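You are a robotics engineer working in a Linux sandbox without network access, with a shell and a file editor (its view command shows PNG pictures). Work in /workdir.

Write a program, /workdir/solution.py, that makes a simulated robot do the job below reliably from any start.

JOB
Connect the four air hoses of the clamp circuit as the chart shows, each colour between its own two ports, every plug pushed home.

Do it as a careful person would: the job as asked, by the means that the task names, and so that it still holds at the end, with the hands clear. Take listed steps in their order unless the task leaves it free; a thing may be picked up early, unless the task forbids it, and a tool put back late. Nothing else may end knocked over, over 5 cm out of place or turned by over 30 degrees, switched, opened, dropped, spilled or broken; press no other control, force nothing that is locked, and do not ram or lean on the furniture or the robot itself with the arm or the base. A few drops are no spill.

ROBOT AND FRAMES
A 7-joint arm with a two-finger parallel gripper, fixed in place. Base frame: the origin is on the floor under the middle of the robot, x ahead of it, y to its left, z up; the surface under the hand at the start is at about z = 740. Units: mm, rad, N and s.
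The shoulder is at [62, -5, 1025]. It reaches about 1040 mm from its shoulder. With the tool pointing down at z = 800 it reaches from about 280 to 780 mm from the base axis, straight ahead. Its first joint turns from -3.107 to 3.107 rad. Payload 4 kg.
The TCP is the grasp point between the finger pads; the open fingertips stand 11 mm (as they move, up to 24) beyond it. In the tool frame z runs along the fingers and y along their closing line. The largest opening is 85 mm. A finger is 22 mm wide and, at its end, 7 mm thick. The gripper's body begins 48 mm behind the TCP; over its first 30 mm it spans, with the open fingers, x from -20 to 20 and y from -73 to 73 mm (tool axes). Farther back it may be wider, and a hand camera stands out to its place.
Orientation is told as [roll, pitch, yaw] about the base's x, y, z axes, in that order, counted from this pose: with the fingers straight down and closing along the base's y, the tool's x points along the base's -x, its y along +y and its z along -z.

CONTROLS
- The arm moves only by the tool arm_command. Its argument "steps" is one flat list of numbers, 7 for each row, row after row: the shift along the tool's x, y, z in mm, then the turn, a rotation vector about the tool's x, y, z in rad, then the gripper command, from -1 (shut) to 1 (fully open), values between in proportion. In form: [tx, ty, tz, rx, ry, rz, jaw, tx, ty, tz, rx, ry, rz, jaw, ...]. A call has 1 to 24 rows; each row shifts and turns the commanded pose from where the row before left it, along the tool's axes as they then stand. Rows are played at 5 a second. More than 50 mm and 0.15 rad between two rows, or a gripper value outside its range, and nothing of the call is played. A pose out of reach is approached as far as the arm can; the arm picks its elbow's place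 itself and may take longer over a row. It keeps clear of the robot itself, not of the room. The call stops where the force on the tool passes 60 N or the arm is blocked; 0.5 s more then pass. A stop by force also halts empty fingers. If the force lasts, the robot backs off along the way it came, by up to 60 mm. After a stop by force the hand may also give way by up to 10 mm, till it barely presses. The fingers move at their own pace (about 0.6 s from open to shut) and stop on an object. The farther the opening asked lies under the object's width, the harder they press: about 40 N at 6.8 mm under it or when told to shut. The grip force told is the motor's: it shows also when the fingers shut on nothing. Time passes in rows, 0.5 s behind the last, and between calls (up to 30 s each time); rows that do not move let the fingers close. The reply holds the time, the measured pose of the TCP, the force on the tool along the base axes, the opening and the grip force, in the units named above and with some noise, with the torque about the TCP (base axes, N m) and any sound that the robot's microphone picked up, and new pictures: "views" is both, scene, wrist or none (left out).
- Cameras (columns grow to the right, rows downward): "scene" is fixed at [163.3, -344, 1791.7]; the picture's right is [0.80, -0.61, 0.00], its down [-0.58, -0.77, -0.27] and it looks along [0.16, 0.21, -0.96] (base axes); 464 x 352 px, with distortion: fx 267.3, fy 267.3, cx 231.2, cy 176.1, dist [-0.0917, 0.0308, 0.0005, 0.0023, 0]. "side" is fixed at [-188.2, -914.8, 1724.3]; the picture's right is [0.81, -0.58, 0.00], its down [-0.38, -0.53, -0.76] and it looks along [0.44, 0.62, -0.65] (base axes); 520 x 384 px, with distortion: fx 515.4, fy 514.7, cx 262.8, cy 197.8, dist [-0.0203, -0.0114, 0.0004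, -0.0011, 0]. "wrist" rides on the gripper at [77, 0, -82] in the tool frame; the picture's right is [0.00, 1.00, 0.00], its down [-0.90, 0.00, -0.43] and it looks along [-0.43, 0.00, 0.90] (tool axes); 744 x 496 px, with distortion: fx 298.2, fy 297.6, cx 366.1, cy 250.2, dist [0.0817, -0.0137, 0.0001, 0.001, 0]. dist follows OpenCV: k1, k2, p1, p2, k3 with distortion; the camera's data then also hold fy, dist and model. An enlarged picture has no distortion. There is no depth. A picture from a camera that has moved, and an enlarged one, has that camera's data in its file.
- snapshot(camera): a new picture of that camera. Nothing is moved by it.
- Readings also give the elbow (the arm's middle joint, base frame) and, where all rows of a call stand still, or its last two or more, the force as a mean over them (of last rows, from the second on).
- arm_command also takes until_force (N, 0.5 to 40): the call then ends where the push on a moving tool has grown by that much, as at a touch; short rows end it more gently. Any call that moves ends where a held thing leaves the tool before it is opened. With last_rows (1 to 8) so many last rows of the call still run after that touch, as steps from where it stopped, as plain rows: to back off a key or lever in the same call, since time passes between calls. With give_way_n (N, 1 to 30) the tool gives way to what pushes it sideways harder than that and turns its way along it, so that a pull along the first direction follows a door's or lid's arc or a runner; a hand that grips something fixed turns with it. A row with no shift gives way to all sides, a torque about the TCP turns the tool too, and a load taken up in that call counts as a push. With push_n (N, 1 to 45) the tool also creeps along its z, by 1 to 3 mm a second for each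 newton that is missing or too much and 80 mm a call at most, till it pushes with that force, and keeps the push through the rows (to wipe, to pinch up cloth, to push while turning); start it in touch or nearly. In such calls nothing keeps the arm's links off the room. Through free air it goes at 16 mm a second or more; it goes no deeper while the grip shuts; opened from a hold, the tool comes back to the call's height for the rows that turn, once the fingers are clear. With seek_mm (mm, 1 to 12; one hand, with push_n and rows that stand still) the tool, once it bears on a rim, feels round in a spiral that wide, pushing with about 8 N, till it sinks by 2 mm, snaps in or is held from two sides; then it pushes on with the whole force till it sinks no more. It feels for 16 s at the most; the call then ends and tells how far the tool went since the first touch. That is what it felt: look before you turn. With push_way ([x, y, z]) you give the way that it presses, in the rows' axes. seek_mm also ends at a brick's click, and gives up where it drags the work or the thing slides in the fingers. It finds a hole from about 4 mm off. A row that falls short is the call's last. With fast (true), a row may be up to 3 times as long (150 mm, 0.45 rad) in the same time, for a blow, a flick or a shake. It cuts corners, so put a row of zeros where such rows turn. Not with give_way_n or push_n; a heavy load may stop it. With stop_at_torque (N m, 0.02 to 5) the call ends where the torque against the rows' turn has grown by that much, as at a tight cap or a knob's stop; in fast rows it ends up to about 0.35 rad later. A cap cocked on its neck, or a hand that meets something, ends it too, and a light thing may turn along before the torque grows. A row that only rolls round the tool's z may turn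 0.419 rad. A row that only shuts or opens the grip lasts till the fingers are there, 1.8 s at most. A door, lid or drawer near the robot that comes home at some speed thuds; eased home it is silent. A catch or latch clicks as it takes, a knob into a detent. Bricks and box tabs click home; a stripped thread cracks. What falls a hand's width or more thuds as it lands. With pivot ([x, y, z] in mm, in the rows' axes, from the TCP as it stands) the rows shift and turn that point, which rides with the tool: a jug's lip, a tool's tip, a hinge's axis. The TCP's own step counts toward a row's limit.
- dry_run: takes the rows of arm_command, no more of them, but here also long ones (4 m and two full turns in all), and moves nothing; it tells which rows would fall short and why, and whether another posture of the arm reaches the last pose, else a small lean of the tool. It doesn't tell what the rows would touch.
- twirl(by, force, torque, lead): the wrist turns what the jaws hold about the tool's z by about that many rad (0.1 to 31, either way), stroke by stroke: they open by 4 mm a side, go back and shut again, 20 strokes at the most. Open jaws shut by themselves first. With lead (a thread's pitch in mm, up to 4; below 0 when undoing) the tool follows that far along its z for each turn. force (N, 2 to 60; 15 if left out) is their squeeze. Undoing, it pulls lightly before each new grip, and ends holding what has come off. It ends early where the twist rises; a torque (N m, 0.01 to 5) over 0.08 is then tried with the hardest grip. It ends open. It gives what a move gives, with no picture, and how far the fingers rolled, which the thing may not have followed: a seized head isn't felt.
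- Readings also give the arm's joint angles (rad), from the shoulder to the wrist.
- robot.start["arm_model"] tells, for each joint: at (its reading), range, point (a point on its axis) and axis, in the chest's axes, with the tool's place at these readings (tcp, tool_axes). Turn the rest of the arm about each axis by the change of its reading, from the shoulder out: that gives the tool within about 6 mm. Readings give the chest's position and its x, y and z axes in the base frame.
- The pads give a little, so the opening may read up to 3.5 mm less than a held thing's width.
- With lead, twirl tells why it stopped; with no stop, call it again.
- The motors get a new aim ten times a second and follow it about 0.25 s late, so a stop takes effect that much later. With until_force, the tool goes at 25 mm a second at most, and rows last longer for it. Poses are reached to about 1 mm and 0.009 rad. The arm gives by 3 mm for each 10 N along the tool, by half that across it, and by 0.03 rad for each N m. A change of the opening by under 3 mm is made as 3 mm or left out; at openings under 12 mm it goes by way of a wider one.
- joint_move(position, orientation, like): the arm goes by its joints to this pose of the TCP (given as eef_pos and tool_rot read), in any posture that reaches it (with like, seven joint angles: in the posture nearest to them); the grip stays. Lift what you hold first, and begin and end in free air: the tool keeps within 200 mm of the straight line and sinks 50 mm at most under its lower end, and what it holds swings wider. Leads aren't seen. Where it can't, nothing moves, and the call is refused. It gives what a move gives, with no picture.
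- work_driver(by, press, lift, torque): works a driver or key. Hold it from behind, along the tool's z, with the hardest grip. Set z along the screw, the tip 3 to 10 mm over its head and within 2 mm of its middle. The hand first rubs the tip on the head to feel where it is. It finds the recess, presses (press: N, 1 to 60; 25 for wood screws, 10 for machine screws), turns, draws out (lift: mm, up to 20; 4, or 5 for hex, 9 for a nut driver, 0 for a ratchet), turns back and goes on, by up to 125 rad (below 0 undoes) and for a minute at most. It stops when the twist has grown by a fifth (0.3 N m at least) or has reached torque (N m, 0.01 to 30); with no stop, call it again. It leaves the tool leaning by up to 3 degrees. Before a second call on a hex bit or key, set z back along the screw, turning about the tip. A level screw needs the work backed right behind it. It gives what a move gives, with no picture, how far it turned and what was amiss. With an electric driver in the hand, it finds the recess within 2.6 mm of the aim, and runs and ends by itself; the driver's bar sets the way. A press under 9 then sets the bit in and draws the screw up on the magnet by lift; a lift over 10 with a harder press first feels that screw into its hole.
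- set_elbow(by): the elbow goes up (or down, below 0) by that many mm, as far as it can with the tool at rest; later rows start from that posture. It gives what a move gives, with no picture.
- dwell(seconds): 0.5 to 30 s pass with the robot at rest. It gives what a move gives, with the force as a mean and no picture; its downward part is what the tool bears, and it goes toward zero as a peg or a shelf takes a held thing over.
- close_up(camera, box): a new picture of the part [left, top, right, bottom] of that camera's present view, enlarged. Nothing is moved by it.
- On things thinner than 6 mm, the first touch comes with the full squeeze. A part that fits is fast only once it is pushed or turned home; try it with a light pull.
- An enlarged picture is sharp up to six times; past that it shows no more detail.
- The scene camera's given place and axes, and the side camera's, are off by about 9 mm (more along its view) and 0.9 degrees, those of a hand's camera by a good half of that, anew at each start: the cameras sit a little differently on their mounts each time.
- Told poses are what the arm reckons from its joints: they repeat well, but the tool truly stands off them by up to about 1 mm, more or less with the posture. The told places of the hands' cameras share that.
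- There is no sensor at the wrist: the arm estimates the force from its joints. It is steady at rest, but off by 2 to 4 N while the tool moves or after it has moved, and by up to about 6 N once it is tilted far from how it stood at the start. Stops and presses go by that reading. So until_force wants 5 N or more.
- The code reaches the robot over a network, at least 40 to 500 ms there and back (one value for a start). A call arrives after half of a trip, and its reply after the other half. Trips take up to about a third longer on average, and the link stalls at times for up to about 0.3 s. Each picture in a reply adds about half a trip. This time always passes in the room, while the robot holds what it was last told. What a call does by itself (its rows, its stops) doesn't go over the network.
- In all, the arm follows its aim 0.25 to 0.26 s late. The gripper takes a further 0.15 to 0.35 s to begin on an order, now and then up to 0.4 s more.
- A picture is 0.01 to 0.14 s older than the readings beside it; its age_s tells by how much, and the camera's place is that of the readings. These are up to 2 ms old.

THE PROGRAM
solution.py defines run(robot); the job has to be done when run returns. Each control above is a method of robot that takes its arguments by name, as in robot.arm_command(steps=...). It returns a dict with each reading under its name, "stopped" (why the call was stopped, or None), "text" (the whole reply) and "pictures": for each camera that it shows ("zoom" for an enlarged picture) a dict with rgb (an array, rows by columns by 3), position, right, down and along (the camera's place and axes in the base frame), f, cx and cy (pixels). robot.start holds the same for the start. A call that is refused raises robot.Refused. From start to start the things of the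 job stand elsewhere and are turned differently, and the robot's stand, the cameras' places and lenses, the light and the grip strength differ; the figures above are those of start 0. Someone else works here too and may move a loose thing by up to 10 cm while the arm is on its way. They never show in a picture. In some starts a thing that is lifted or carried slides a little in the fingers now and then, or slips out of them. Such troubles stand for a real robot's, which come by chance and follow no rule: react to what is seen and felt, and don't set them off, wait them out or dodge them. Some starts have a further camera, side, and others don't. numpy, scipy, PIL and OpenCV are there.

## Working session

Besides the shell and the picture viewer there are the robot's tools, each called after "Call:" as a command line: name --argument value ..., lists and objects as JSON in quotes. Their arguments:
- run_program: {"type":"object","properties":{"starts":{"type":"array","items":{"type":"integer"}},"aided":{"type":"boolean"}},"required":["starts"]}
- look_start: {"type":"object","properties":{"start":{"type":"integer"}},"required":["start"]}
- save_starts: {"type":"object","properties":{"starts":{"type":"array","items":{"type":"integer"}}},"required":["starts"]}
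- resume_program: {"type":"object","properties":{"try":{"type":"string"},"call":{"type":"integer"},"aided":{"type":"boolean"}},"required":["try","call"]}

Start 0 reads:
time_s: 0.0
eef_pos: [469.9, 250.1, 1050.1]
tool_rot: [0.0, 0.0, 0.0]
contact_force: [0.0, 0.0, 0.0]
moment: [0.0, 0.0, 0.0]
grip_width: 85.1
gripper_force: 0.0
joint angles: [0.311, 0.445, -0.377, 1.304, 0.161, 1.422, 2.463]
elbow: [232.1, 49.0, 1405.1]
chest position: [0.0, 0.2, 1025.0]
chest axes: [[1.0, 0.0, 0.0], [0.0, 1.0, 0.0], [0.0, 0.0, 1.0]]
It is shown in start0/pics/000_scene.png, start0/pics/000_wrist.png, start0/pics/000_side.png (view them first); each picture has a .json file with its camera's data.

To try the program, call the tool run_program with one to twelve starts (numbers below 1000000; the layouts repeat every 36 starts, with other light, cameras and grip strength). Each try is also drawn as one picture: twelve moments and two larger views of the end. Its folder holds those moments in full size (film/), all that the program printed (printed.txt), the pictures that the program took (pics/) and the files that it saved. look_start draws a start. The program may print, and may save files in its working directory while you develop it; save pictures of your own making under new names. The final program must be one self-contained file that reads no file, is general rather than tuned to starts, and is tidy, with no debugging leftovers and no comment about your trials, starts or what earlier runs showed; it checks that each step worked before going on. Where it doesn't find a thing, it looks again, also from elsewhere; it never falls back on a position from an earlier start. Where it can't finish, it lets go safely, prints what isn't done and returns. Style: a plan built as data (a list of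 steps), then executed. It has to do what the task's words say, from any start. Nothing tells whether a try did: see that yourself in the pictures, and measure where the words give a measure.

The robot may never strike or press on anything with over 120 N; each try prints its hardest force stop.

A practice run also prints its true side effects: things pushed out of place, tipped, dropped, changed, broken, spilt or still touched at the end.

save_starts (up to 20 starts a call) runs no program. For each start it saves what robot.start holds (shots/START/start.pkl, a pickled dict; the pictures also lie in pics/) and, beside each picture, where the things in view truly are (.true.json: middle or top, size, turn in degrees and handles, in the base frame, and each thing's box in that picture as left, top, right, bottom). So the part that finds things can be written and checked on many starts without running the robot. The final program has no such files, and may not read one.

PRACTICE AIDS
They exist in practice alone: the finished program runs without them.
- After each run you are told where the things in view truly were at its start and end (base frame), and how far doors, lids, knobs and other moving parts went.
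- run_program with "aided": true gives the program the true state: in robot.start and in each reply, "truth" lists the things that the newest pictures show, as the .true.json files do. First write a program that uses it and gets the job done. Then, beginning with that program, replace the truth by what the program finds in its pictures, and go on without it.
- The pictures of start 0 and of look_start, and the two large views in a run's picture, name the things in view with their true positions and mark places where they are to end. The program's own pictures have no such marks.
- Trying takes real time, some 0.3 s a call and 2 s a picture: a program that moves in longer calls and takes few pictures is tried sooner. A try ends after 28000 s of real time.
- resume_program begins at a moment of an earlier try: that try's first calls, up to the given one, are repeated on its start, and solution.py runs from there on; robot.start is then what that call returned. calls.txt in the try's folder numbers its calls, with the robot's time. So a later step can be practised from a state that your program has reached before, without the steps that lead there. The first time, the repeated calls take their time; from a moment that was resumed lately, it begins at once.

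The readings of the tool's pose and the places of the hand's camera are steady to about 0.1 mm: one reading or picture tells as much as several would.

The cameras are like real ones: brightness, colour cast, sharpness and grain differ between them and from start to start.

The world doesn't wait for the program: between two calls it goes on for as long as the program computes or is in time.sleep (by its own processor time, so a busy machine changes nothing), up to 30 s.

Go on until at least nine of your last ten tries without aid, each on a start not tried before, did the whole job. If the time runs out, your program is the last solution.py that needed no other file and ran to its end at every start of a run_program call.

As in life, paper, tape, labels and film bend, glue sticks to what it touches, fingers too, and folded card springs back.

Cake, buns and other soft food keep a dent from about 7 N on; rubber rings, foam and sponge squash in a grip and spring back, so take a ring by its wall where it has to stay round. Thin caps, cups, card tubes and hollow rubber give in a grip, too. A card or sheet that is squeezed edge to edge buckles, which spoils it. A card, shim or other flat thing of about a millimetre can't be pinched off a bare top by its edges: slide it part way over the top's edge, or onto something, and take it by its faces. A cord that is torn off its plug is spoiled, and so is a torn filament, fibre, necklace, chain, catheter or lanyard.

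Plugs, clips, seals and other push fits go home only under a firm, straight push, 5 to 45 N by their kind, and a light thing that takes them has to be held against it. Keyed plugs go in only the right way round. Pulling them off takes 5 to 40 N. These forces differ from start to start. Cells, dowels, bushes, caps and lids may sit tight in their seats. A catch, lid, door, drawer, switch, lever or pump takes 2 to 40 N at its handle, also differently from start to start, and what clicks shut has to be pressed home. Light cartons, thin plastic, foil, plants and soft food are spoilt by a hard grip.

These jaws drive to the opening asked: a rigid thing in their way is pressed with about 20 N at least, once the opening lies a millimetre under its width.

```bash
cd /workdir; ls -laR . | head -60; cat start0/pics/*.json | head -150; nproc; free -g; python3 -V; pip list 2>/dev/null | head -50
```

```text
.:
total 16
drwxr-xr-x  4 agent agent 4096 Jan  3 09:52 .
drwxr-xr-x 22 root  root  4096 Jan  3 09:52 ..
drwxr-xr-x  2 agent agent 4096 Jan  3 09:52 pics
drwxr-xr-x  3 agent agent 4096 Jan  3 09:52 start0

./pics:
total 8
drwxr-xr-x 2 agent agent 4096 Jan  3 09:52 .
drwxr-xr-x 4 agent agent 4096 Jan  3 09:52 ..

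./start0:
total 12
drwxr-xr-x 3 agent agent 4096 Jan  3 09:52 .
drwxr-xr-x 4 agent agent 4096 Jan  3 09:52 ..
drwxr-xr-x 2 agent agent 4096 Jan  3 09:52 pics

./start0/pics:
total 1052
drwxr-xr-x 2 agent agent   4096 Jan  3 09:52 .
drwxr-xr-x 3 agent agent   4096 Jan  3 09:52 ..
-rw-r--r-- 1 agent agent    275 Jan  1  1970 000_scene.json
-rw-r--r-- 1 agent agent 268787 Jan  1  1970 000_scene.png
-rw-r--r-- 1 agent agent    275 Jan  1  1970 000_side.json
-rw-r--r-- 1 agent agent 322605 Jan  1  1970 000_side.png
-rw-r--r-- 1 agent agent    271 Jan  1  1970 000_wrist.json
-rw-r--r-- 1 agent agent 458860 Jan  1  1970 000_wrist.png
{"position": [163.3, -344.0, 1791.7], "right": [0.7951, -0.6064, 0.0], "down": [-0.5844, -0.7663, -0.2671], "along": [0.1619, 0.2123, -0.9637], "f": 267.3, "cx": 231.2, "cy": 176.1, "fy": 267.3, "dist": [-0.0917, 0.0308, 0.0005, 0.0023, 0], "model": "radial", "age_s": 0.133}{"position": [-188.2, -914.8, 1724.3], "right": [0.8135, -0.5815, 0.0], "down": [-0.379, -0.5302, -0.7584], "along": [0.441, 0.617, -0.6518], "f": 515.4, "cx": 262.8, "cy": 197.8, "fy": 514.7, "dist": [-0.0203, -0.0114, 0.0004, -0.0011, 0], "model": "radial", "age_s": 0.122}{"position": [392.6, 249.5, 1130.7], "right": [0.0005, 1.0, -0.0022], "down": [0.9027, 0.0005, 0.4303], "along": [0.4303, -0.0021, -0.9027], "f": 298.2, "cx": 366.1, "cy": 250.2, "fy": 297.6, "dist": [0.0817, -0.0137, 0.0001, 0.001, 0], "model": "radial", "age_s": 0.111}2
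               total        used        free      shared  buff/cache   available
Mem:               3           0           3           0           0           3
Swap:              0           0           0
Python 3.13.15
```

View /workdir/start0/pics/000_scene.png

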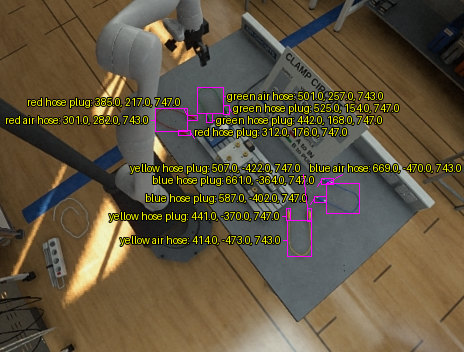

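View /workdir/start0/pics/000_wrist.png

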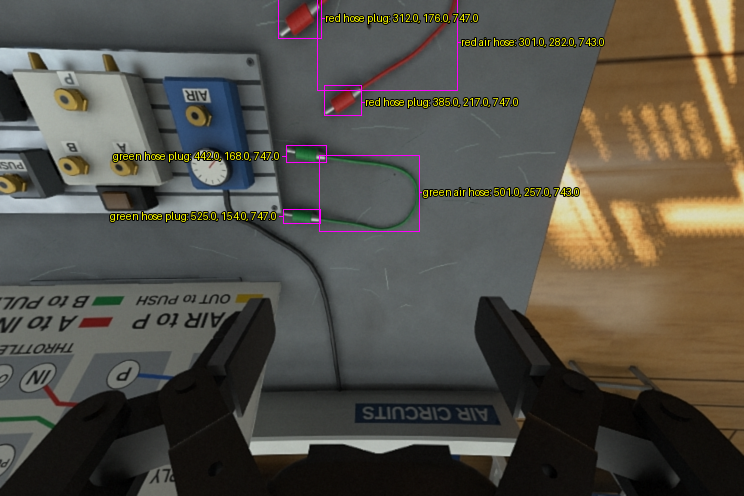

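View /workdir/start0/pics/000_side.png

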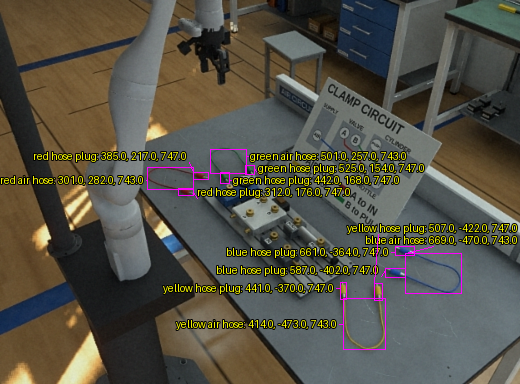

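Call:
save_starts --starts '[0,1,2,3,4,5,6,7,8,9,10,11,12,13,14,15,16,17,18,19]'

```text
shots/0: start.pkl, pics/000_scene.true.json, pics/000_wrist.true.json, pics/000_side.true.json
shots/1: start.pkl, pics/000_scene.true.json, pics/000_wrist.true.json, pics/000_side.true.json
shots/2: start.pkl, pics/000_scene.true.json, pics/000_wrist.true.json, pics/000_side.true.json
shots/3: start.pkl, pics/000_scene.true.json, pics/000_wrist.true.json, pics/000_side.true.json
shots/4: start.pkl, pics/000_scene.true.json, pics/000_wrist.true.json, pics/000_side.true.json
shots/5: start.pkl, pics/000_scene.true.json, pics/000_wrist.true.json, pics/000_side.true.json
shots/6: start.pkl, pics/000_scene.true.json, pics/000_wrist.true.json, pics/000_side.true.json
shots/7: start.pkl, pics/000_scene.true.json, pics/000_wrist.true.json, pics/000_side.true.json
shots/8: start.pkl, pics/000_scene.true.json, pics/000_wrist.true.json, pics/000_side.true.json
shots/9: start.pkl, pics/000_scene.true.json, pics/000_wrist.true.json, pics/000_side.true.json
shots/10: start.pkl, pics/000_scene.true.json, pics/000_wrist.true.json, pics/000_side.true.json
shots/11: start.pkl, pics/000_scene.true.json, pics/000_wrist.true.json, pics/000_side.true.json
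shots/12: start.pkl, pics/000_scene.true.json, pics/000_wrist.true.json, pics/000_side.true.json
shots/13: start.pkl, pics/000_scene.true.json, pics/000_wrist.true.json, pics/000_side.true.json
shots/14: start.pkl, pics/000_scene.true.json, pics/000_wrist.true.json, pics/000_side.true.json
shots/15: start.pkl, pics/000_scene.true.json, pics/000_wrist.true.json, pics/000_side.true.json
shots/16: start.pkl, pics/000_scene.true.json, pics/000_wrist.true.json, pics/000_side.true.json
shots/17: start.pkl, pics/000_scene.true.json, pics/000_wrist.true.json, pics/000_side.true.json
shots/18: start.pkl, pics/000_scene.true.json, pics/000_wrist.true.json, pics/000_side.true.json
shots/19: start.pkl, pics/000_scene.true.json, pics/000_wrist.true.json, pics/000_side.true.json
```

Call:
look_start --start 1

```text
time_s: 0.0
eef_pos: [495.1, -223.2, 1021.1]
tool_rot: [0.0, 0.0, 0.0]
contact_force: [0.0, 0.0, 0.0]
moment: [0.0, 0.0, 0.0]
grip_width: 85.3
gripper_force: 0.0
joint angles: [-0.093, 0.49, 0.63, 1.37, -0.286, 1.374, -2.421]
elbow: [259.7, -25.0, 1394.0]
chest position: [-0.0, 0.1, 1024.8]
chest axes: [[1.0, 0.0, 0.0], [0.0, 1.0, 0.0], [0.0, 0.0, 1.0]]
pictures: runs/002_start1/pics/000_scene.png, runs/002_start1/pics/000_wrist.png, runs/002_start1/pics/000_side.png
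```

```bash
cd /workdir; ls shots/0 shots/0/pics; python3 -c "
import json
for c in ['scene','wrist','side']:
    d=json.load(open(f'shots/0/pics/000_{c}.true.json'))
    print(c)
    if isinstance(d,list):
        for x in d: print('  ',x)
    else: print(d)
import pickle
s=pickle.load(open('shots/0/start.pkl','rb'))
for k,v in s.items():
    if k!='pictures': print(k,v)
print({k:{a:(b if a!='rgb' else b.shape) for a,b in v.items()} for k,v in s['pictures'].items()})
"; python3 -c "
import numpy,scipy,cv2,PIL;print(numpy.__version__,scipy.__version__,cv2.__version__,PIL.__version__)"; python3 -c "import torch"; python3 -c "import sklearn"; python3 -c "import matplotlib"; python3 -c "import mujoco"; which gcc g++ cc
```

```text
shots/0:
pics
start.pkl

shots/0/pics:
000_scene.json
000_scene.png
000_scene.true.json
000_side.json
000_side.png
000_side.true.json
000_wrist.json
000_wrist.png
000_wrist.true.json
scene
{'time_s': 0.0, 'things': [{'name': 'blue air hose', 'centre': [669.0, -470.0, 743.0], 'corners': [[673.0, -386.0, 747.0], [598.0, -424.0, 747.0], [655.0, -523.0, 742.0], [719.0, -495.0, 742.0]], 'top_z': 747.0, 'box': [326, 183, 359, 213]}, {'name': 'blue hose plug', 'centre': [587.0, -402.0, 747.0], 'size': [15.0, 15.0, 49.0], 'yaw': 123.0, 'tilt': 90, 'foot_top_z': [740.0, 755.0], 'box': [314, 196, 326, 202]}, {'name': 'blue hose plug', 'centre': [661.0, -364.0, 747.0], 'size': [15.0, 15.0, 49.0], 'yaw': 114.0, 'tilt': 90, 'foot_top_z': [740.0, 755.0], 'box': [321, 178, 333, 184]}, {'name': 'red air hose', 'centre': [301.0, 282.0, 743.0], 'corners': [[303.0, 336.0, 742.0], [254.0, 314.0, 742.0], [300.0, 197.0, 747.0], [373.0, 238.0, 747.0]], 'top_z': 747.0, 'box': [155, 108, 187, 131]}, {'name': 'red hose plug', 'centre': [312.0, 176.0, 747.0], 'size': [15.0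, 15.0, 49.0], 'yaw': 126.0, 'tilt': 90, 'foot_top_z': [740.0, 755.0], 'box': [178, 130, 190, 135]}, {'name': 'red hose plug', 'centre': [385.0, 217.0, 747.0], 'size': [15.0, 15.0, 49.0], 'yaw': 120.0, 'tilt': 90, 'foot_top_z': [740.0, 755.0], 'box': [187, 115, 197, 120]}, {'name': 'yellow air hose', 'centre': [414.0, -473.0, 743.0], 'corners': [[426.0, -389.0, 747.0], [364.0, -487.0, 742.0], [408.0, -528.0, 742.0], [492.0, -441.0, 747.0]], 'top_z': 747.0, 'box': [287, 220, 311, 256]}, {'name': 'yellow hose plug', 'centre': [441.0, -370.0, 747.0], 'size': [15.0, 15.0, 49.0], 'yaw': 53.0, 'tilt': 90, 'foot_top_z': [740.0, 755.0], 'box': [286, 208, 290, 220]}, {'name': 'yellow hose plug', 'centre': [507.0, -422.0, 747.0], 'size': [15.0, 15.0, 49.0], 'yaw': 40.0, 'tilt': 90, 'foot_top_z': [740.0, 755.0], 'box': [307, 208, 311, 221]}, {'name': 'green air hose', 'centre': [501.0, 257.0, 743.0], 'corners': [[477.0, 306.0, 742.0], [447.0, 193.0, 747.0], [529.0, 178.0, 747.0], [539.0, 294.0, 742.0]], 'top_z': 747.0, 'box': [197, 87, 223, 113]}, {'name': 'green hose plug', 'centre': [442.0, 168.0, 747.0], 'size': [15.0, 15.0, 49.0], 'yaw': 69.0, 'tilt': 90, 'foot_top_z': [740.0, 755.0], 'box': [206, 113, 212, 122]}, {'name': 'green hose plug', 'centre': [525.0, 154.0, 747.0], 'size': [15.0, 15.0, 49.0], 'yaw': 60.0, 'tilt': 90, 'foot_top_z': [740.0, 755.0], 'box': [223, 105, 229, 114]}]}
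wrist
{'time_s': 0.0, 'things': [{'name': 'blue air hose', 'centre': [669.0, -470.0, 743.0], 'corners': [[673.0, -386.0, 747.0], [598.0, -424.0, 747.0], [655.0, -523.0, 742.0], [719.0, -495.0, 742.0]], 'top_z': 747.0}, {'name': 'blue hose plug', 'centre': [587.0, -402.0, 747.0], 'size': [15.0, 15.0, 49.0], 'yaw': 123.0, 'tilt': 90, 'foot_top_z': [740.0, 755.0]}, {'name': 'blue hose plug', 'centre': [661.0, -364.0, 747.0], 'size': [15.0, 15.0, 49.0], 'yaw': 114.0, 'tilt': 90, 'foot_top_z': [740.0, 755.0]}, {'name': 'red air hose', 'centre': [301.0, 282.0, 743.0], 'corners': [[303.0, 336.0, 742.0], [254.0, 314.0, 742.0], [300.0, 197.0, 747.0], [373.0, 238.0, 747.0]], 'top_z': 747.0, 'box': [317, -3, 457, 90]}, {'name': 'red hose plug', 'centre': [312.0, 176.0, 747.0], 'size': [15.0, 15.0, 49.0], 'yaw': 126.0, 'tilt': 90, 'foot_top_z': [740.0, 755.0], 'box': [278, -1, 321, 38]}, {'name': 'red hose plug', 'centre': [385.0, 217.0, 747.0], 'size': [15.0, 15.0, 49.0], 'yaw': 120.0, 'tilt': 90, 'foot_top_z': [740.0, 755.0], 'box': [324, 85, 361, 115]}, {'name': 'yellow air hose', 'centre': [414.0, -473.0, 743.0], 'corners': [[426.0, -389.0, 747.0], [364.0, -487.0, 742.0], [408.0, -528.0, 742.0], [492.0, -441.0, 747.0]], 'top_z': 747.0}, {'name': 'yellow hose plug', 'centre': [441.0, -370.0, 747.0], 'size': [15.0, 15.0, 49.0], 'yaw': 53.0, 'tilt': 90, 'foot_top_z': [740.0, 755.0]}, {'name': 'yellow hose plug', 'centre': [507.0, -422.0, 747.0], 'size': [15.0, 15.0, 49.0], 'yaw': 40.0, 'tilt': 90, 'foot_top_z': [740.0, 755.0]}, {'name': 'green air hose', 'centre': [501.0, 257.0, 743.0], 'corners': [[477.0, 306.0, 742.0], [447.0, 193.0, 747.0], [529.0, 178.0, 747.0], [539.0, 294.0, 742.0]], 'top_z': 747.0, 'box': [319, 155, 419, 231]}, {'name': 'green hose plug', 'centre': [442.0, 168.0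, 747.0], 'size': [15.0, 15.0, 49.0], 'yaw': 69.0, 'tilt': 90, 'foot_top_z': [740.0, 755.0], 'box': [286, 145, 326, 162]}, {'name': 'green hose plug', 'centre': [525.0, 154.0, 747.0], 'size': [15.0, 15.0, 49.0], 'yaw': 60.0, 'tilt': 90, 'foot_top_z': [740.0, 755.0], 'box': [283, 209, 320, 223]}]}
side
{'time_s': 0.0, 'things': [{'name': 'blue air hose', 'centre': [669.0, -470.0, 743.0], 'corners': [[673.0, -386.0, 747.0], [598.0, -424.0, 747.0], [655.0, -523.0, 742.0], [719.0, -495.0, 742.0]], 'top_z': 747.0, 'box': [405, 253, 461, 293]}, {'name': 'blue hose plug', 'centre': [587.0, -402.0, 747.0], 'size': [15.0, 15.0, 49.0], 'yaw': 123.0, 'tilt': 90, 'foot_top_z': [740.0, 755.0], 'box': [385, 268, 405, 277]}, {'name': 'blue hose plug', 'centre': [661.0, -364.0, 747.0], 'size': [15.0, 15.0, 49.0], 'yaw': 114.0, 'tilt': 90, 'foot_top_z': [740.0, 755.0], 'box': [395, 246, 414, 255]}, {'name': 'red air hose', 'centre': [301.0, 282.0, 743.0], 'corners': [[303.0, 336.0, 742.0], [254.0, 314.0, 742.0], [300.0, 197.0, 747.0], [373.0, 238.0, 747.0]], 'top_z': 747.0, 'box': [147, 167, 193, 189]}, {'name': 'red hose plug', 'centre': [312.0, 176.0, 747.0], 'size': [15.0, 15.0, 49.0], 'yaw': 126.0, 'tilt': 90, 'foot_top_z': [740.0, 755.0], 'box': [178, 188, 193, 195]}, {'name': 'red hose plug', 'centre': [385.0, 217.0, 747.0], 'size': [15.0, 15.0, 49.0], 'yaw': 120.0, 'tilt': 90, 'foot_top_z': [740.0, 755.0], 'box': [193, 172, 208, 179]}, {'name': 'yellow air hose', 'centre': [414.0, -473.0, 743.0], 'corners': [[426.0, -389.0, 747.0], [364.0, -487.0, 742.0], [408.0, -528.0, 742.0], [492.0, -441.0, 747.0]], 'top_z': 747.0, 'box': [343, 298, 385, 349]}, {'name': 'yellow hose plug', 'centre': [441.0, -370.0, 747.0], 'size': [15.0, 15.0, 49.0], 'yaw': 53.0, 'tilt': 90, 'foot_top_z': [740.0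, 755.0], 'box': [340, 282, 346, 299]}, {'name': 'yellow hose plug', 'centre': [507.0, -422.0, 747.0], 'size': [15.0, 15.0, 49.0], 'yaw': 40.0, 'tilt': 90, 'foot_top_z': [740.0, 755.0], 'box': [374, 283, 382, 300]}, {'name': 'green air hose', 'centre': [501.0, 257.0, 743.0], 'corners': [[477.0, 306.0, 742.0], [447.0, 193.0, 747.0], [529.0, 178.0, 747.0], [539.0, 294.0, 742.0]], 'top_z': 747.0, 'box': [210, 149, 246, 173]}, {'name': 'green hose plug', 'centre': [442.0, 168.0, 747.0], 'size': [15.0, 15.0, 49.0], 'yaw': 69.0, 'tilt': 90, 'foot_top_z': [740.0, 755.0], 'box': [220, 172, 229, 183]}, {'name': 'green hose plug', 'centre': [525.0, 154.0, 747.0], 'size': [15.0, 15.0, 49.0], 'yaw': 60.0, 'tilt': 90, 'foot_top_z': [740.0, 755.0], 'box': [245, 165, 254, 174]}]}
stopped None
text time_s: 0.0
eef_pos: [469.9, 250.1, 1050.1]
tool_rot: [0.0, 0.0, 0.0]
contact_force: [0.0, 0.0, 0.0]
moment: [0.0, 0.0, 0.0]
grip_width: 85.1
gripper_force: 0.0
joint angles: [0.311, 0.445, -0.377, 1.304, 0.161, 1.422, 2.463]
elbow: [232.1, 49.0, 1405.1]
chest position: [0.0, 0.2, 1025.0]
chest axes: [[1.0, 0.0, 0.0], [0.0, 1.0, 0.0], [0.0, 0.0, 1.0]]
time_s 0.0
eef_pos [469.9, 250.1, 1050.1]
tool_rot [0.0, 0.0, 0.0]
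contact_force [0.0, 0.0, 0.0]
moment [0.0, 0.0, 0.0]
grip_width 85.1
gripper_force 0.0
joint angles [0.311, 0.445, -0.377, 1.304, 0.161, 1.422, 2.463]
elbow [232.1, 49.0, 1405.1]
chest position [0.0, 0.2, 1025.0]
chest axes [[1.0, 0.0, 0.0], [0.0, 1.0, 0.0], [0.0, 0.0, 1.0]]
arm_model {'at': [0.31137, 0.44576, -0.37786, 1.30394, 0.16109, 1.42209, 2.46196], 'range': [[-3.05433, 3.05433], [-2.19911, 2.19911], [-3.05433, 3.05433], [0.03491, 2.53073], [-3.05433, 3.05433], [-2.04204, 2.04204], [-3.05433, 3.05433]], 'point': [[60.0, 0.0, -128.4], [61.6, -5.1, 0.0], [149.9, 16.6, 189.8], [232.5, 49.4, 380.7], [389.0, 183.9, 350.7], [470.3, 249.8, 334.9], [470.1, 250.0, 167.5]], 'axis': [[0.0, 0.0, 1.0], [-0.3063, 0.9519, 0.0], [-0.4104, -0.1321, -0.9023], [-0.6016, 0.7828, 0.1591], [-0.7693, -0.6214, 0.1487], [-0.6283, 0.778, 0.0004], [0.0006, 0.0, 1.0]], 'slides': [False, False, False, False, False, False, False], 'tcp': [470.0, 250.0, 25.4], 'tool_axes': [[-1.0, 0.0003, 0.0006], [0.0003, 1.0, 0.0], [-0.0006, 0.0, -1.0]]}
{'scene': {'position': array([ 163.3, -344. , 1791.7]), 'right': array([ 0.7951, -0.6064,  0.    ]), 'down': array([-0.5844, -0.7663, -0.2671]), 'along': array([ 0.1619,  0.2123, -0.9637]), 'f': 267.3, 'cx': 231.2, 'cy': 176.1, 'fy': 267.3, 'dist': array([-0.0917,  0.0308,  0.0005,  0.0023,  0.    ]), 'model': 'radial', 'age_s': 0.133, 'rgb': (352, 464, 3)}, 'wrist': {'position': array([ 392.6,  249.5, 1130.7]), 'right': array([ 5.0e-04,  1.0e+00, -2.2e-03]), 'down': array([9.027e-01, 5.000e-04, 4.303e-01]), 'along': array([ 0.4303, -0.0021, -0.9027]), 'f': 298.2, 'cx': 366.1, 'cy': 250.2, 'fy': 297.6, 'dist': array([ 0.0817, -0.0137,  0.0001,  0.001 ,  0.    ]), 'model': 'radial', 'age_s': 0.111, 'rgb': (496, 744, 3)}, 'side': {'position': array([-188.2, -914.8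, 1724.3]), 'right': array([ 0.8135, -0.5815,  0.    ]), 'down': array([-0.379 , -0.5302, -0.7584]), 'along': array([ 0.441 ,  0.617 , -0.6518]), 'f': 515.4, 'cx': 262.8, 'cy': 197.8, 'fy': 514.7, 'dist': array([-0.0203, -0.0114,  0.0004, -0.0011,  0.    ]), 'model': 'radial', 'age_s': 0.122, 'rgb': (384, 520, 3)}}
2.3.5 1.16.1 4.12.0 12.3.0Traceback (most recent call last):
  File "<string>", line 1, in <module>
    import torch
ModuleNotFoundError: No module named 'torch'
Traceback (most recent call last):
  File "<string>", line 1, in <module>
    import sklearn
ModuleNotFoundError: No module named 'sklearn'
Traceback (most recent call last):
  File "<string>", line 1, in <module>
    import matplotlib
ModuleNotFoundError: No module named 'matplotlib'
which: no gcc in (/usr/local/sbin:/usr/local/bin:/usr/sbin:/usr/bin:/sbin:/bin)
which: no g++ in (/usr/local/sbin:/usr/local/bin:/usr/sbin:/usr/bin:/sbin:/bin)
which: no cc in (/usr/local/sbin:/usr/local/bin:/usr/sbin:/usr/bin:/sbin:/bin)
```

View /workdir/runs/002_start1/pics/000_wrist.png

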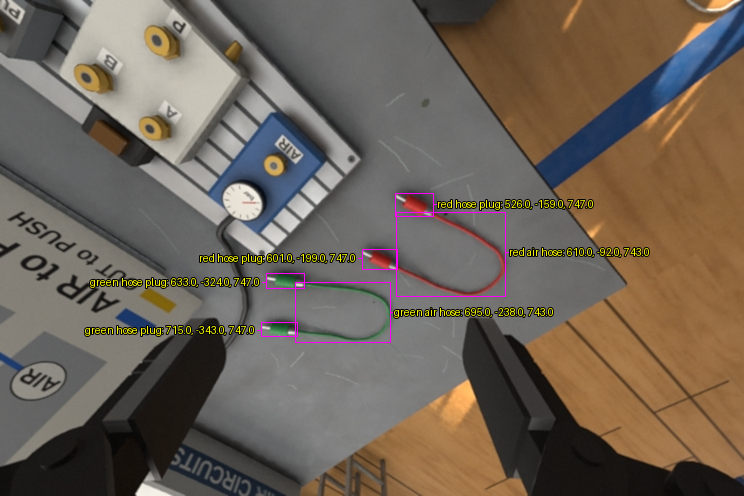

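```bash
cd /workdir; mkdir -p v; cat > mont.py <<'E'
import cv2, numpy as np, sys
def mont(files, cols, out, scale=1.0, labels=None):
    ims=[]
    for i,f in enumerate(files):
        im=cv2.imread(f) if isinstance(f,str) else f.copy()
        if scale!=1: im=cv2.resize(im,None,fx=scale,fy=scale,interpolation=cv2.INTER_AREA if scale<1 else cv2.INTER_CUBIC)
        if labels: cv2.putText(im,str(labels[i]),(4,18),0,0.6,(0,255,255),2)
        ims.append(im)
    h=max(i.shape[0] for i in ims); w=max(i.shape[1] for i in ims)
    rows=(len(ims)+cols-1)//cols
    M=np.zeros((rows*h,cols*w,3),np.uint8)
    for k,im in enumerate(ims):
        r,c=divmod(k,cols); M[r*h:r*h+im.shape[0],c*w:c*w+im.shape[1]]=im
    cv2.imwrite(out,M)
E
python3 -c "
from mont import *
mont([f'shots/{i}/pics/000_scene.png' for i in range(12)],4,'v/scene.png',1,list(range(12)))
mont([f'shots/{i}/pics/000_wrist.png' for i in range(12)],3,'v/wrist.png',0.8,list(range(12)))
mont([f'shots/{i}/pics/000_side.png' for i in range(12)],4,'v/side.png',0.9,list(range(12)))
import pickle,json
for i in range(20):
    s=pickle.load(open(f'shots/{i}/start.pkl','rb'))
    print(i,s['eef_pos'],s['tool_rot'],{k:(v['rgb'].shape,v['f'],list(v['position'])) for k,v in s['pictures'].items() if k!='side'}, 'side' in s['pictures'])
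" | sed 's/np.float64//g'
```

```text
0 [469.9, 250.1, 1050.1] [0.0, 0.0, 0.0] {'scene': ((352, 464, 3), 267.3, [(163.3), (-344.0), (1791.7)]), 'wrist': ((496, 744, 3), 298.2, [(392.6), (249.5), (1130.7)])} True
1 [495.1, -223.2, 1021.1] [0.0, 0.0, 0.0] {'scene': ((352, 464, 3), 399.6, [(-500.1), (-745.5), (1057.6)]), 'wrist': ((496, 744, 3), 298.2, [(417.7), (-223.7), (1101.8)])} True
2 [442.8, 121.8, 1033.2] [-0.002, 0.002, 0.002] {'scene': ((352, 464, 3), 426.4, [(-140.1), (642.0), (1118.0)]), 'wrist': ((496, 744, 3), 298.2, [(365.5), (121.1), (1113.5)])} True
3 [503.9, -203.3, 991.1] [0.0, -0.002, -0.003] {'scene': ((352, 464, 3), 426.4, [(-99.4), (-919.7), (1051.7)]), 'wrist': ((496, 744, 3), 298.2, [(426.3), (-203.6), (1071.2)])} True
4 [156.1, -432.0, 1043.5] [0.0, 0.002, 0.0] {'scene': ((352, 464, 3), 406.3, [(838.7), (329.0), (1115.2)]), 'wrist': ((496, 744, 3), 298.2, [(78.8), (-432.7), (1124.5)])} True
5 [325.4, 325.0, 994.5] [0.0, 0.0, 0.0] {'scene': ((352, 464, 3), 413.7, [(248.1), (-879.2), (1099.2)]), 'wrist': ((496, 744, 3), 298.2, [(248.0), (324.4), (1074.8)])} True
6 [348.2, -271.1, 1085.6] [0.0, 0.0, 0.0] {'scene': ((352, 464, 3), 426.4, [(-94.9), (693.9), (1169.8)]), 'wrist': ((496, 744, 3), 298.2, [(270.8), (-271.6), (1165.9)])} True
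7 [449.2, 96.6, 1056.2] [0.007, 0.004, -0.007] {'scene': ((352, 464, 3), 426.4, [(52.0), (-924.8), (1131.8)]), 'wrist': ((496, 744, 3), 298.2, [(372.1), (95.7), (1136.8)])} True
8 [68.0, -478.7, 981.8] [0.0, 0.0, 0.0] {'scene': ((352, 464, 3), 315.0, [(220.7), (-174.5), (1808.0)]), 'wrist': ((496, 744, 3), 298.2, [(-9.4), (-479.2), (1062.1)])} True
9 [429.6, 163.7, 1023.4] [0.0, 0.0, 0.0] {'scene': ((352, 464, 3), 335.2, [(141.0), (-320.2), (1770.9)]), 'wrist': ((496, 744, 3), 298.2, [(352.1), (163.2), (1103.9)])} True
10 [426.6, -335.4, 994.8] [-0.002, 0.002, 0.002] {'scene': ((352, 464, 3), 426.4, [(-23.5), (-758.9), (1158.6)]), 'wrist': ((496, 744, 3), 298.2, [(349.2), (-335.8), (1075.4)])} True
11 [457.6, 45.1, 1062.1] [0.0, 0.0, -0.002] {'scene': ((352, 464, 3), 426.4, [(-103.9), (561.6), (1143.3)]), 'wrist': ((496, 744, 3), 298.2, [(380.3), (44.7), (1142.6)])} True
12 [355.7, -290.5, 1069.4] [0.0, -0.002, 0.0] {'scene': ((352, 464, 3), 426.4, [(-102.6), (712.2), (1080.8)]), 'wrist': ((496, 744, 3), 298.2, [(278.4), (-291.2), (1149.7)])} True
13 [378.6, 260.7, 1016.1] [0.0, 0.0, 0.0] {'scene': ((352, 464, 3), 426.4, [(16.7), (835.7), (1062.0)]), 'wrist': ((496, 744, 3), 298.2, [(301.2), (260.3), (1096.7)])} True
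14 [254.3, -367.8, 1069.3] [-0.002, -0.002, -0.002] {'scene': ((352, 464, 3), 385.4, [(275.8), (-984.4), (1220.9)]), 'wrist': ((496, 744, 3), 298.2, [(176.8), (-367.8), (1149.7)])} True
15 [286.5, -359.6, 1064.5] [0.0, 0.0, 0.002] {'scene': ((352, 464, 3), 275.0, [(265.0), (-661.5), (1788.2)]), 'wrist': ((496, 744, 3), 298.2, [(208.8), (-360.2), (1144.8)])} True
16 [529.7, -122.7, 993.2] [0.0, 0.0, 0.0] {'scene': ((352, 464, 3), 403.0, [(108.2), (-931.1), (1176.7)]), 'wrist': ((496, 744, 3), 298.2, [(452.1), (-123.0), (1073.8)])} True
17 [462.4, -285.1, 1045.9] [0.0, 0.0, 0.0] {'scene': ((352, 464, 3), 411.2, [(-8.5), (778.0), (1121.3)]), 'wrist': ((496, 744, 3), 298.2, [(385.1), (-285.5), (1126.2)])} True
18 [459.8, 281.3, 1067.6] [0.002, 0.0, -0.002] {'scene': ((352, 464, 3), 426.4, [(-32.5), (683.6), (1135.7)]), 'wrist': ((496, 744, 3), 298.2, [(382.2), (280.7), (1147.8)])} True
19 [356.4, -333.2, 1050.6] [0.0, 0.0, 0.0] {'scene': ((352, 464, 3), 269.4, [(237.2), (149.9), (1787.0)]), 'wrist': ((496, 744, 3), 298.2, [(279.0), (-333.8), (1131.1)])} True
```

View /workdir/v/scene.png

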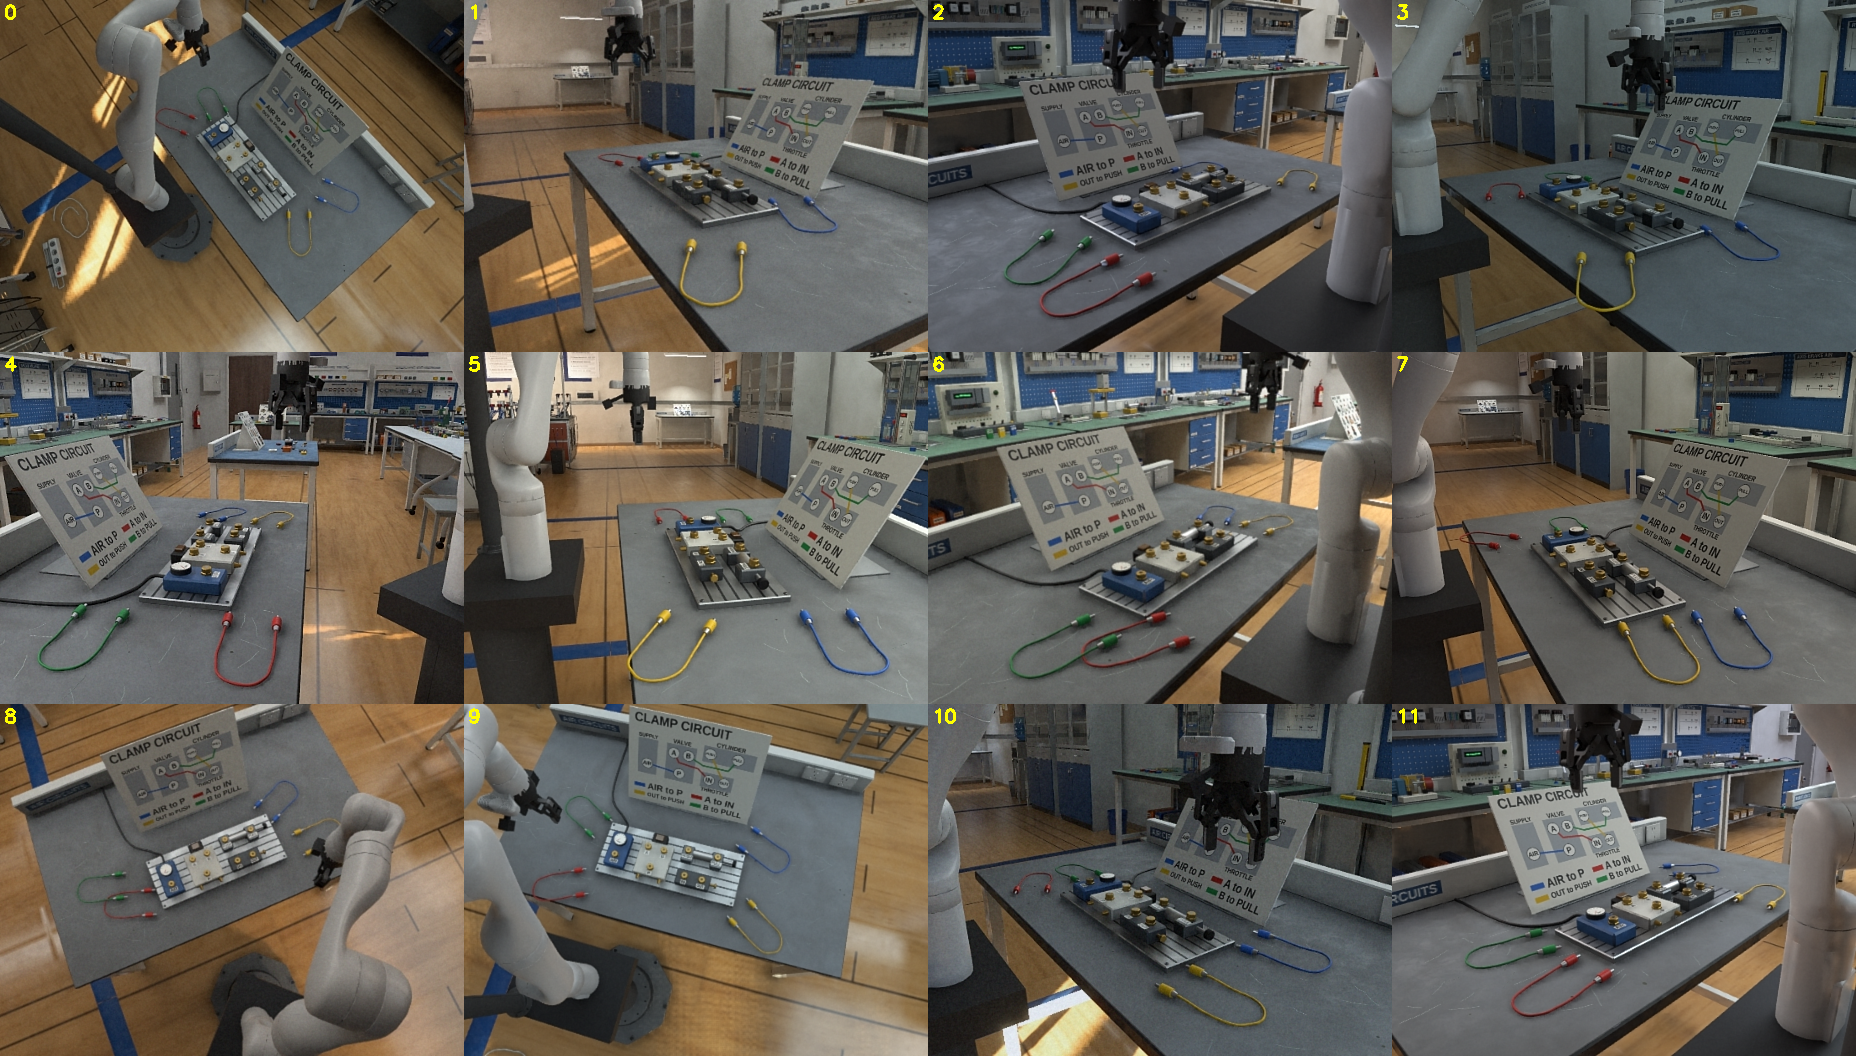

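View /workdir/v/wrist.png

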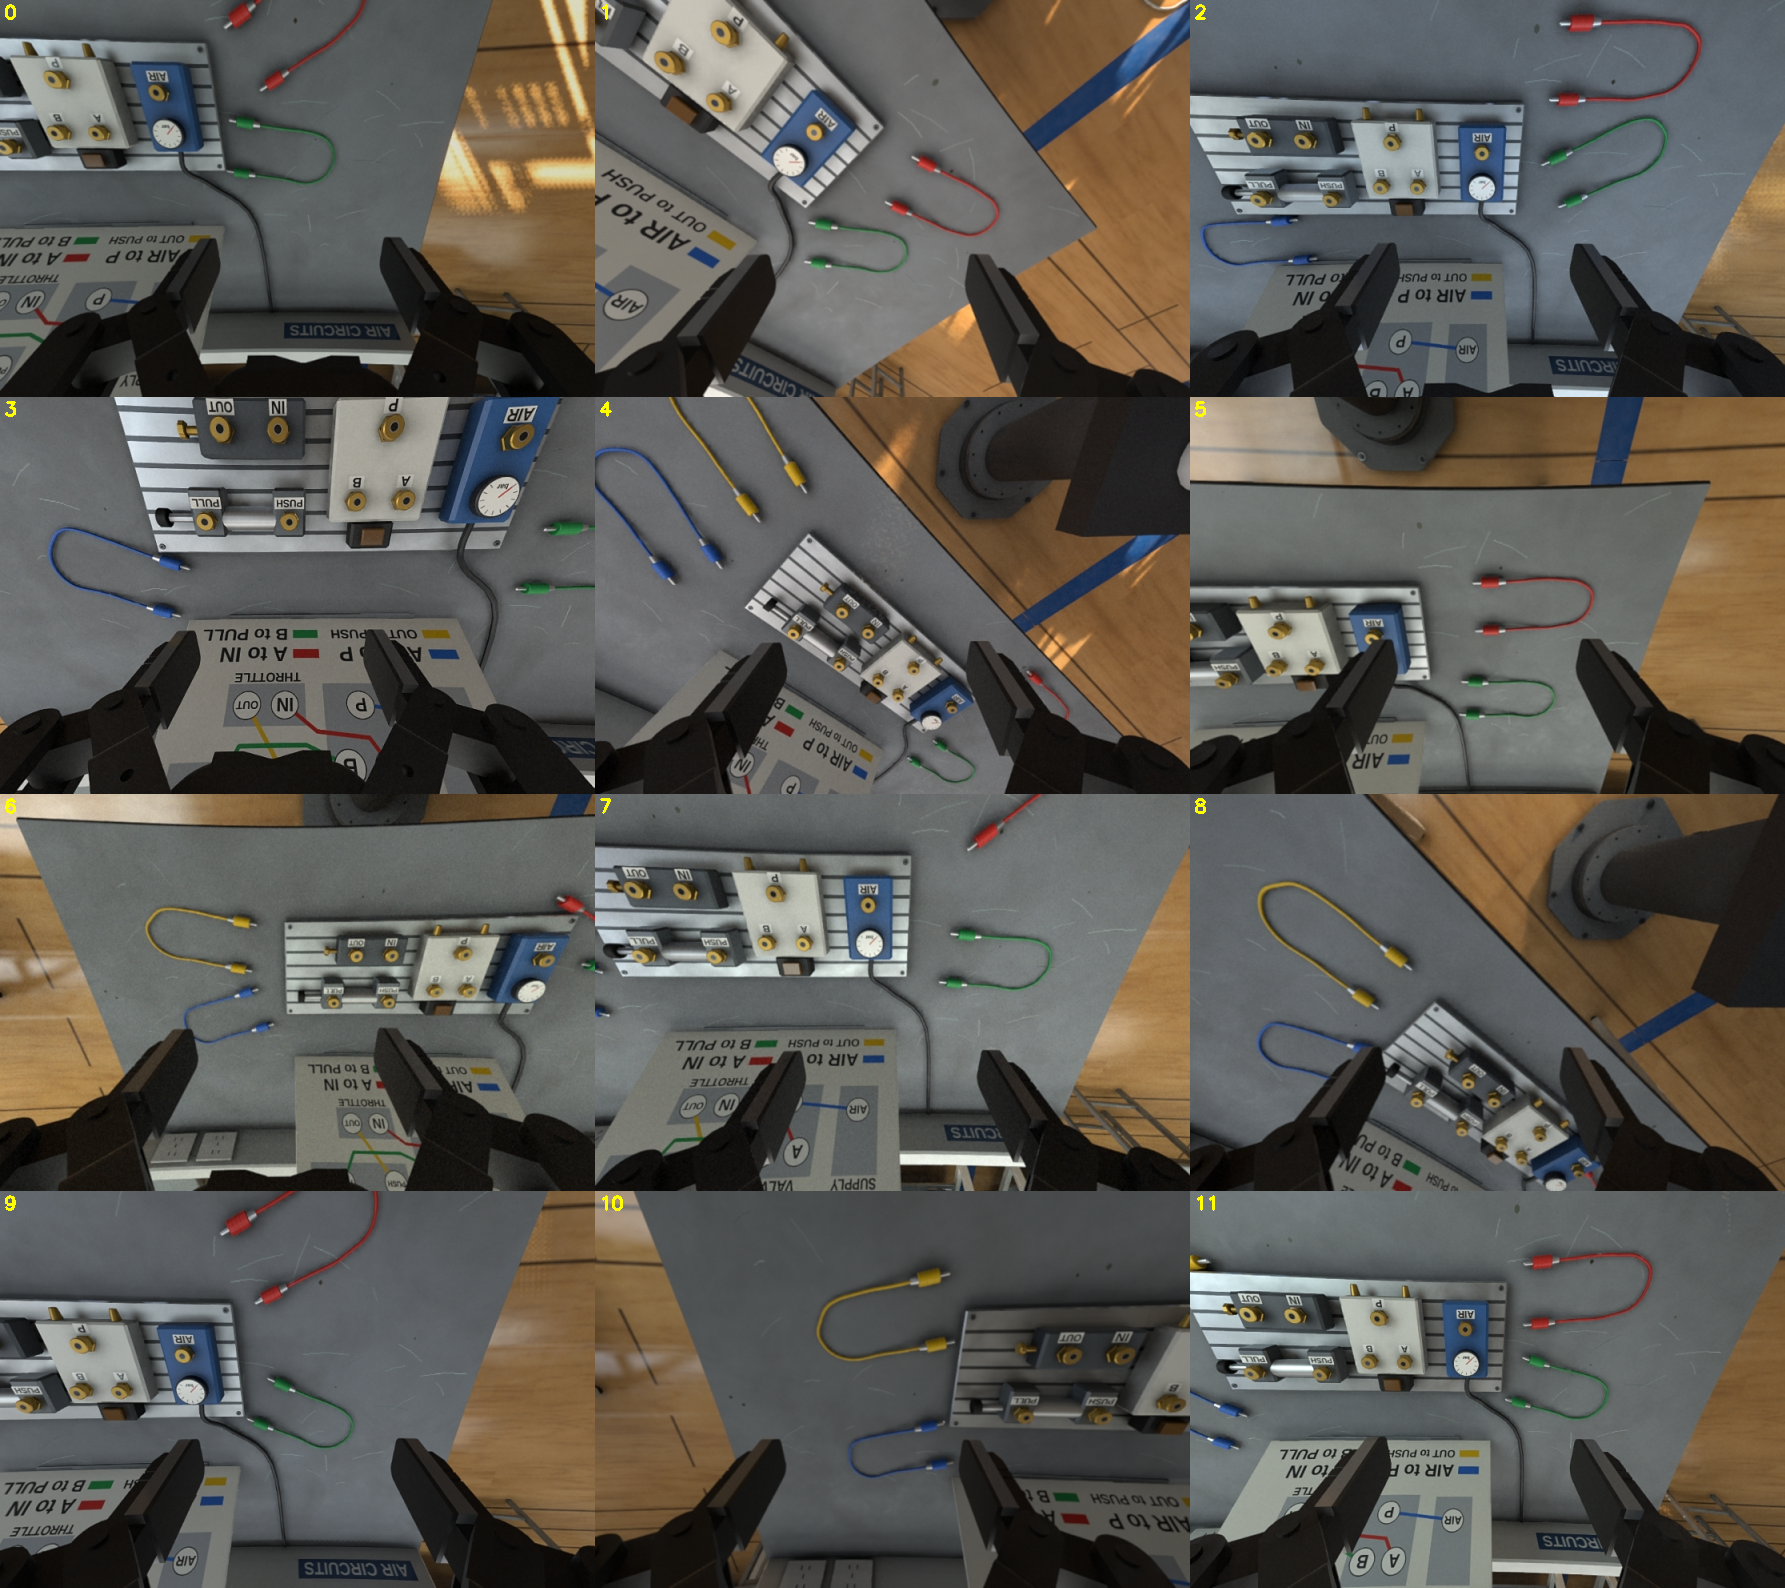

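```bash
cd /workdir; python3 -c "
from mont import *
mont([f'shots/{i}/pics/000_side.png' for i in range(12,20)],4,'v/side.png',0.9,list(range(12,20)))
"
cat > lib.py <<'E'
import numpy as np, cv2, pickle
from scipy.spatial.transform import Rotation as Rot
R0=np.diag([-1.,1.,-1.])
def unit(v):
    v=np.asarray(v,float); return v/np.linalg.norm(v)
def rot_of(rpy): return Rot.from_euler('xyz',rpy).as_matrix()@R0
def rpy_of(R): return Rot.from_matrix(R@R0.T).as_euler('xyz')
def frame(yaw,tilt):
    """tool axes; tilt>0 points the fingers away from the camera's side... yaw=0,tilt=0 is the reference pose"""
    return Rot.from_euler('z',yaw).as_matrix()@Rot.from_euler('y',-tilt).as_matrix()@R0
class Arm:
    def __init__(s,robot):
        s.r=robot; s.last=robot.start; s.jaw=1.0; s.log=[]
    @property
    def p(s): return np.array(s.last['eef_pos'],float)
    @property
    def R(s): return rot_of(s.last['tool_rot'])
    def rows(s,way,step=30,turn=0.12):
        p,R=s.p,s.R; out=[]
        for q,Q in way:
            q=np.asarray(q,float)
            rv=Rot.from_matrix(R.T@Q).as_rotvec()
            n=max(1,int(np.ceil(max(np.linalg.norm(q-p)/step,np.linalg.norm(rv)/turn))))
            d=(q-p)/n
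            for i in range(n):
                out.append([*(R.T@d),*(rv/n),s.jaw]); R=R@Rot.from_rotvec(rv/n).as_matrix()
            p=q
        return out
    def play(s,rows,**k):
        for i in range(0,len(rows),24):
            s.last=s.r.arm_command(steps=[float(x) for r in rows[i:i+24] for x in r],**k)
            if s.last['stopped']: print('stopped:',s.last['stopped']); break
        return s.last
    def go(s,p,R=None,step=30,turn=0.12,**k):
        return s.play(s.rows([(p,s.R if R is None else R)],step,turn),**k)
    def grip(s,w):
        s.jaw=float(np.clip(w/42.5-1,-1,1)); return s.play([[0,0,0,0,0,0,s.jaw]])
    def snap(s,cam='wrist',tag=''):
        r=s.r.snapshot(camera=cam); pic=r['pictures'][cam]
        s.log.append(dict(tag=tag,pic=pic,p=s.p,R=s.R,truth=r.get('truth'))); return pic
    def zoom(s,box,cam='wrist',tag=''):
        r=s.r.close_up(camera=cam,box=[int(b) for b in box]); pic=r['pictures']['zoom']
        s.log.append(dict(tag=tag,pic=pic,p=s.p,R=s.R,truth=r.get('truth'))); return pic
    def save(s): pickle.dump(s.log,open('log.pkl','wb'))
def project(pic,P):
    P=np.atleast_2d(np.asarray(P,float))-pic['position']
    z=P@pic['along']; x=P@pic['right']/z; y=P@pic['down']/z
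    if 'dist' in pic:
        k1,k2,p1,p2,k3=pic['dist']; r2=x*x+y*y; g=1+k1*r2+k2*r2**2+k3*r2**3
        x,y=x*g+2*p1*x*y+p2*(r2+2*x*x),y*g+p1*(r2+2*y*y)+2*p2*x*y
    return np.stack([pic['f']*x+pic['cx'],pic.get('fy',pic['f'])*y+pic['cy']],-1)
E
cat > solution.py <<'E'
import os,sys
print(os.getcwd(), os.listdir('.'))
E
cat lib.py >> solution.py
cat >> solution.py <<'E'
def run(robot):
    a=Arm(robot)
    print(robot.start.keys())
    for p,yaw,t in [([440,-50,1000],0,-0.3),([440,-50,900],0,-0.3),([470,60,860],0,-0.3),([470,-130,860],0,-0.3),([430,-50,880],0.8,0),([430,-50,880],-0.8,0),([400,-50,860],0,0.5)]:
        r=a.go(p,frame(yaw,t)); print(r['text']); a.snap()
    a.go([470,170,830],frame(0,-0.3)); pic=a.snap()
    u=project(pic,[442,168,747])[0]
    z=a.zoom([u[0]-90,u[1]-60,u[0]+90,u[1]+60]); print({k:v for k,v in z.items() if k!='rgb'},z['rgb'].shape)
    print(robot.snapshot(camera='scene'))
    a.save()
E
```

```text
(no output)
```

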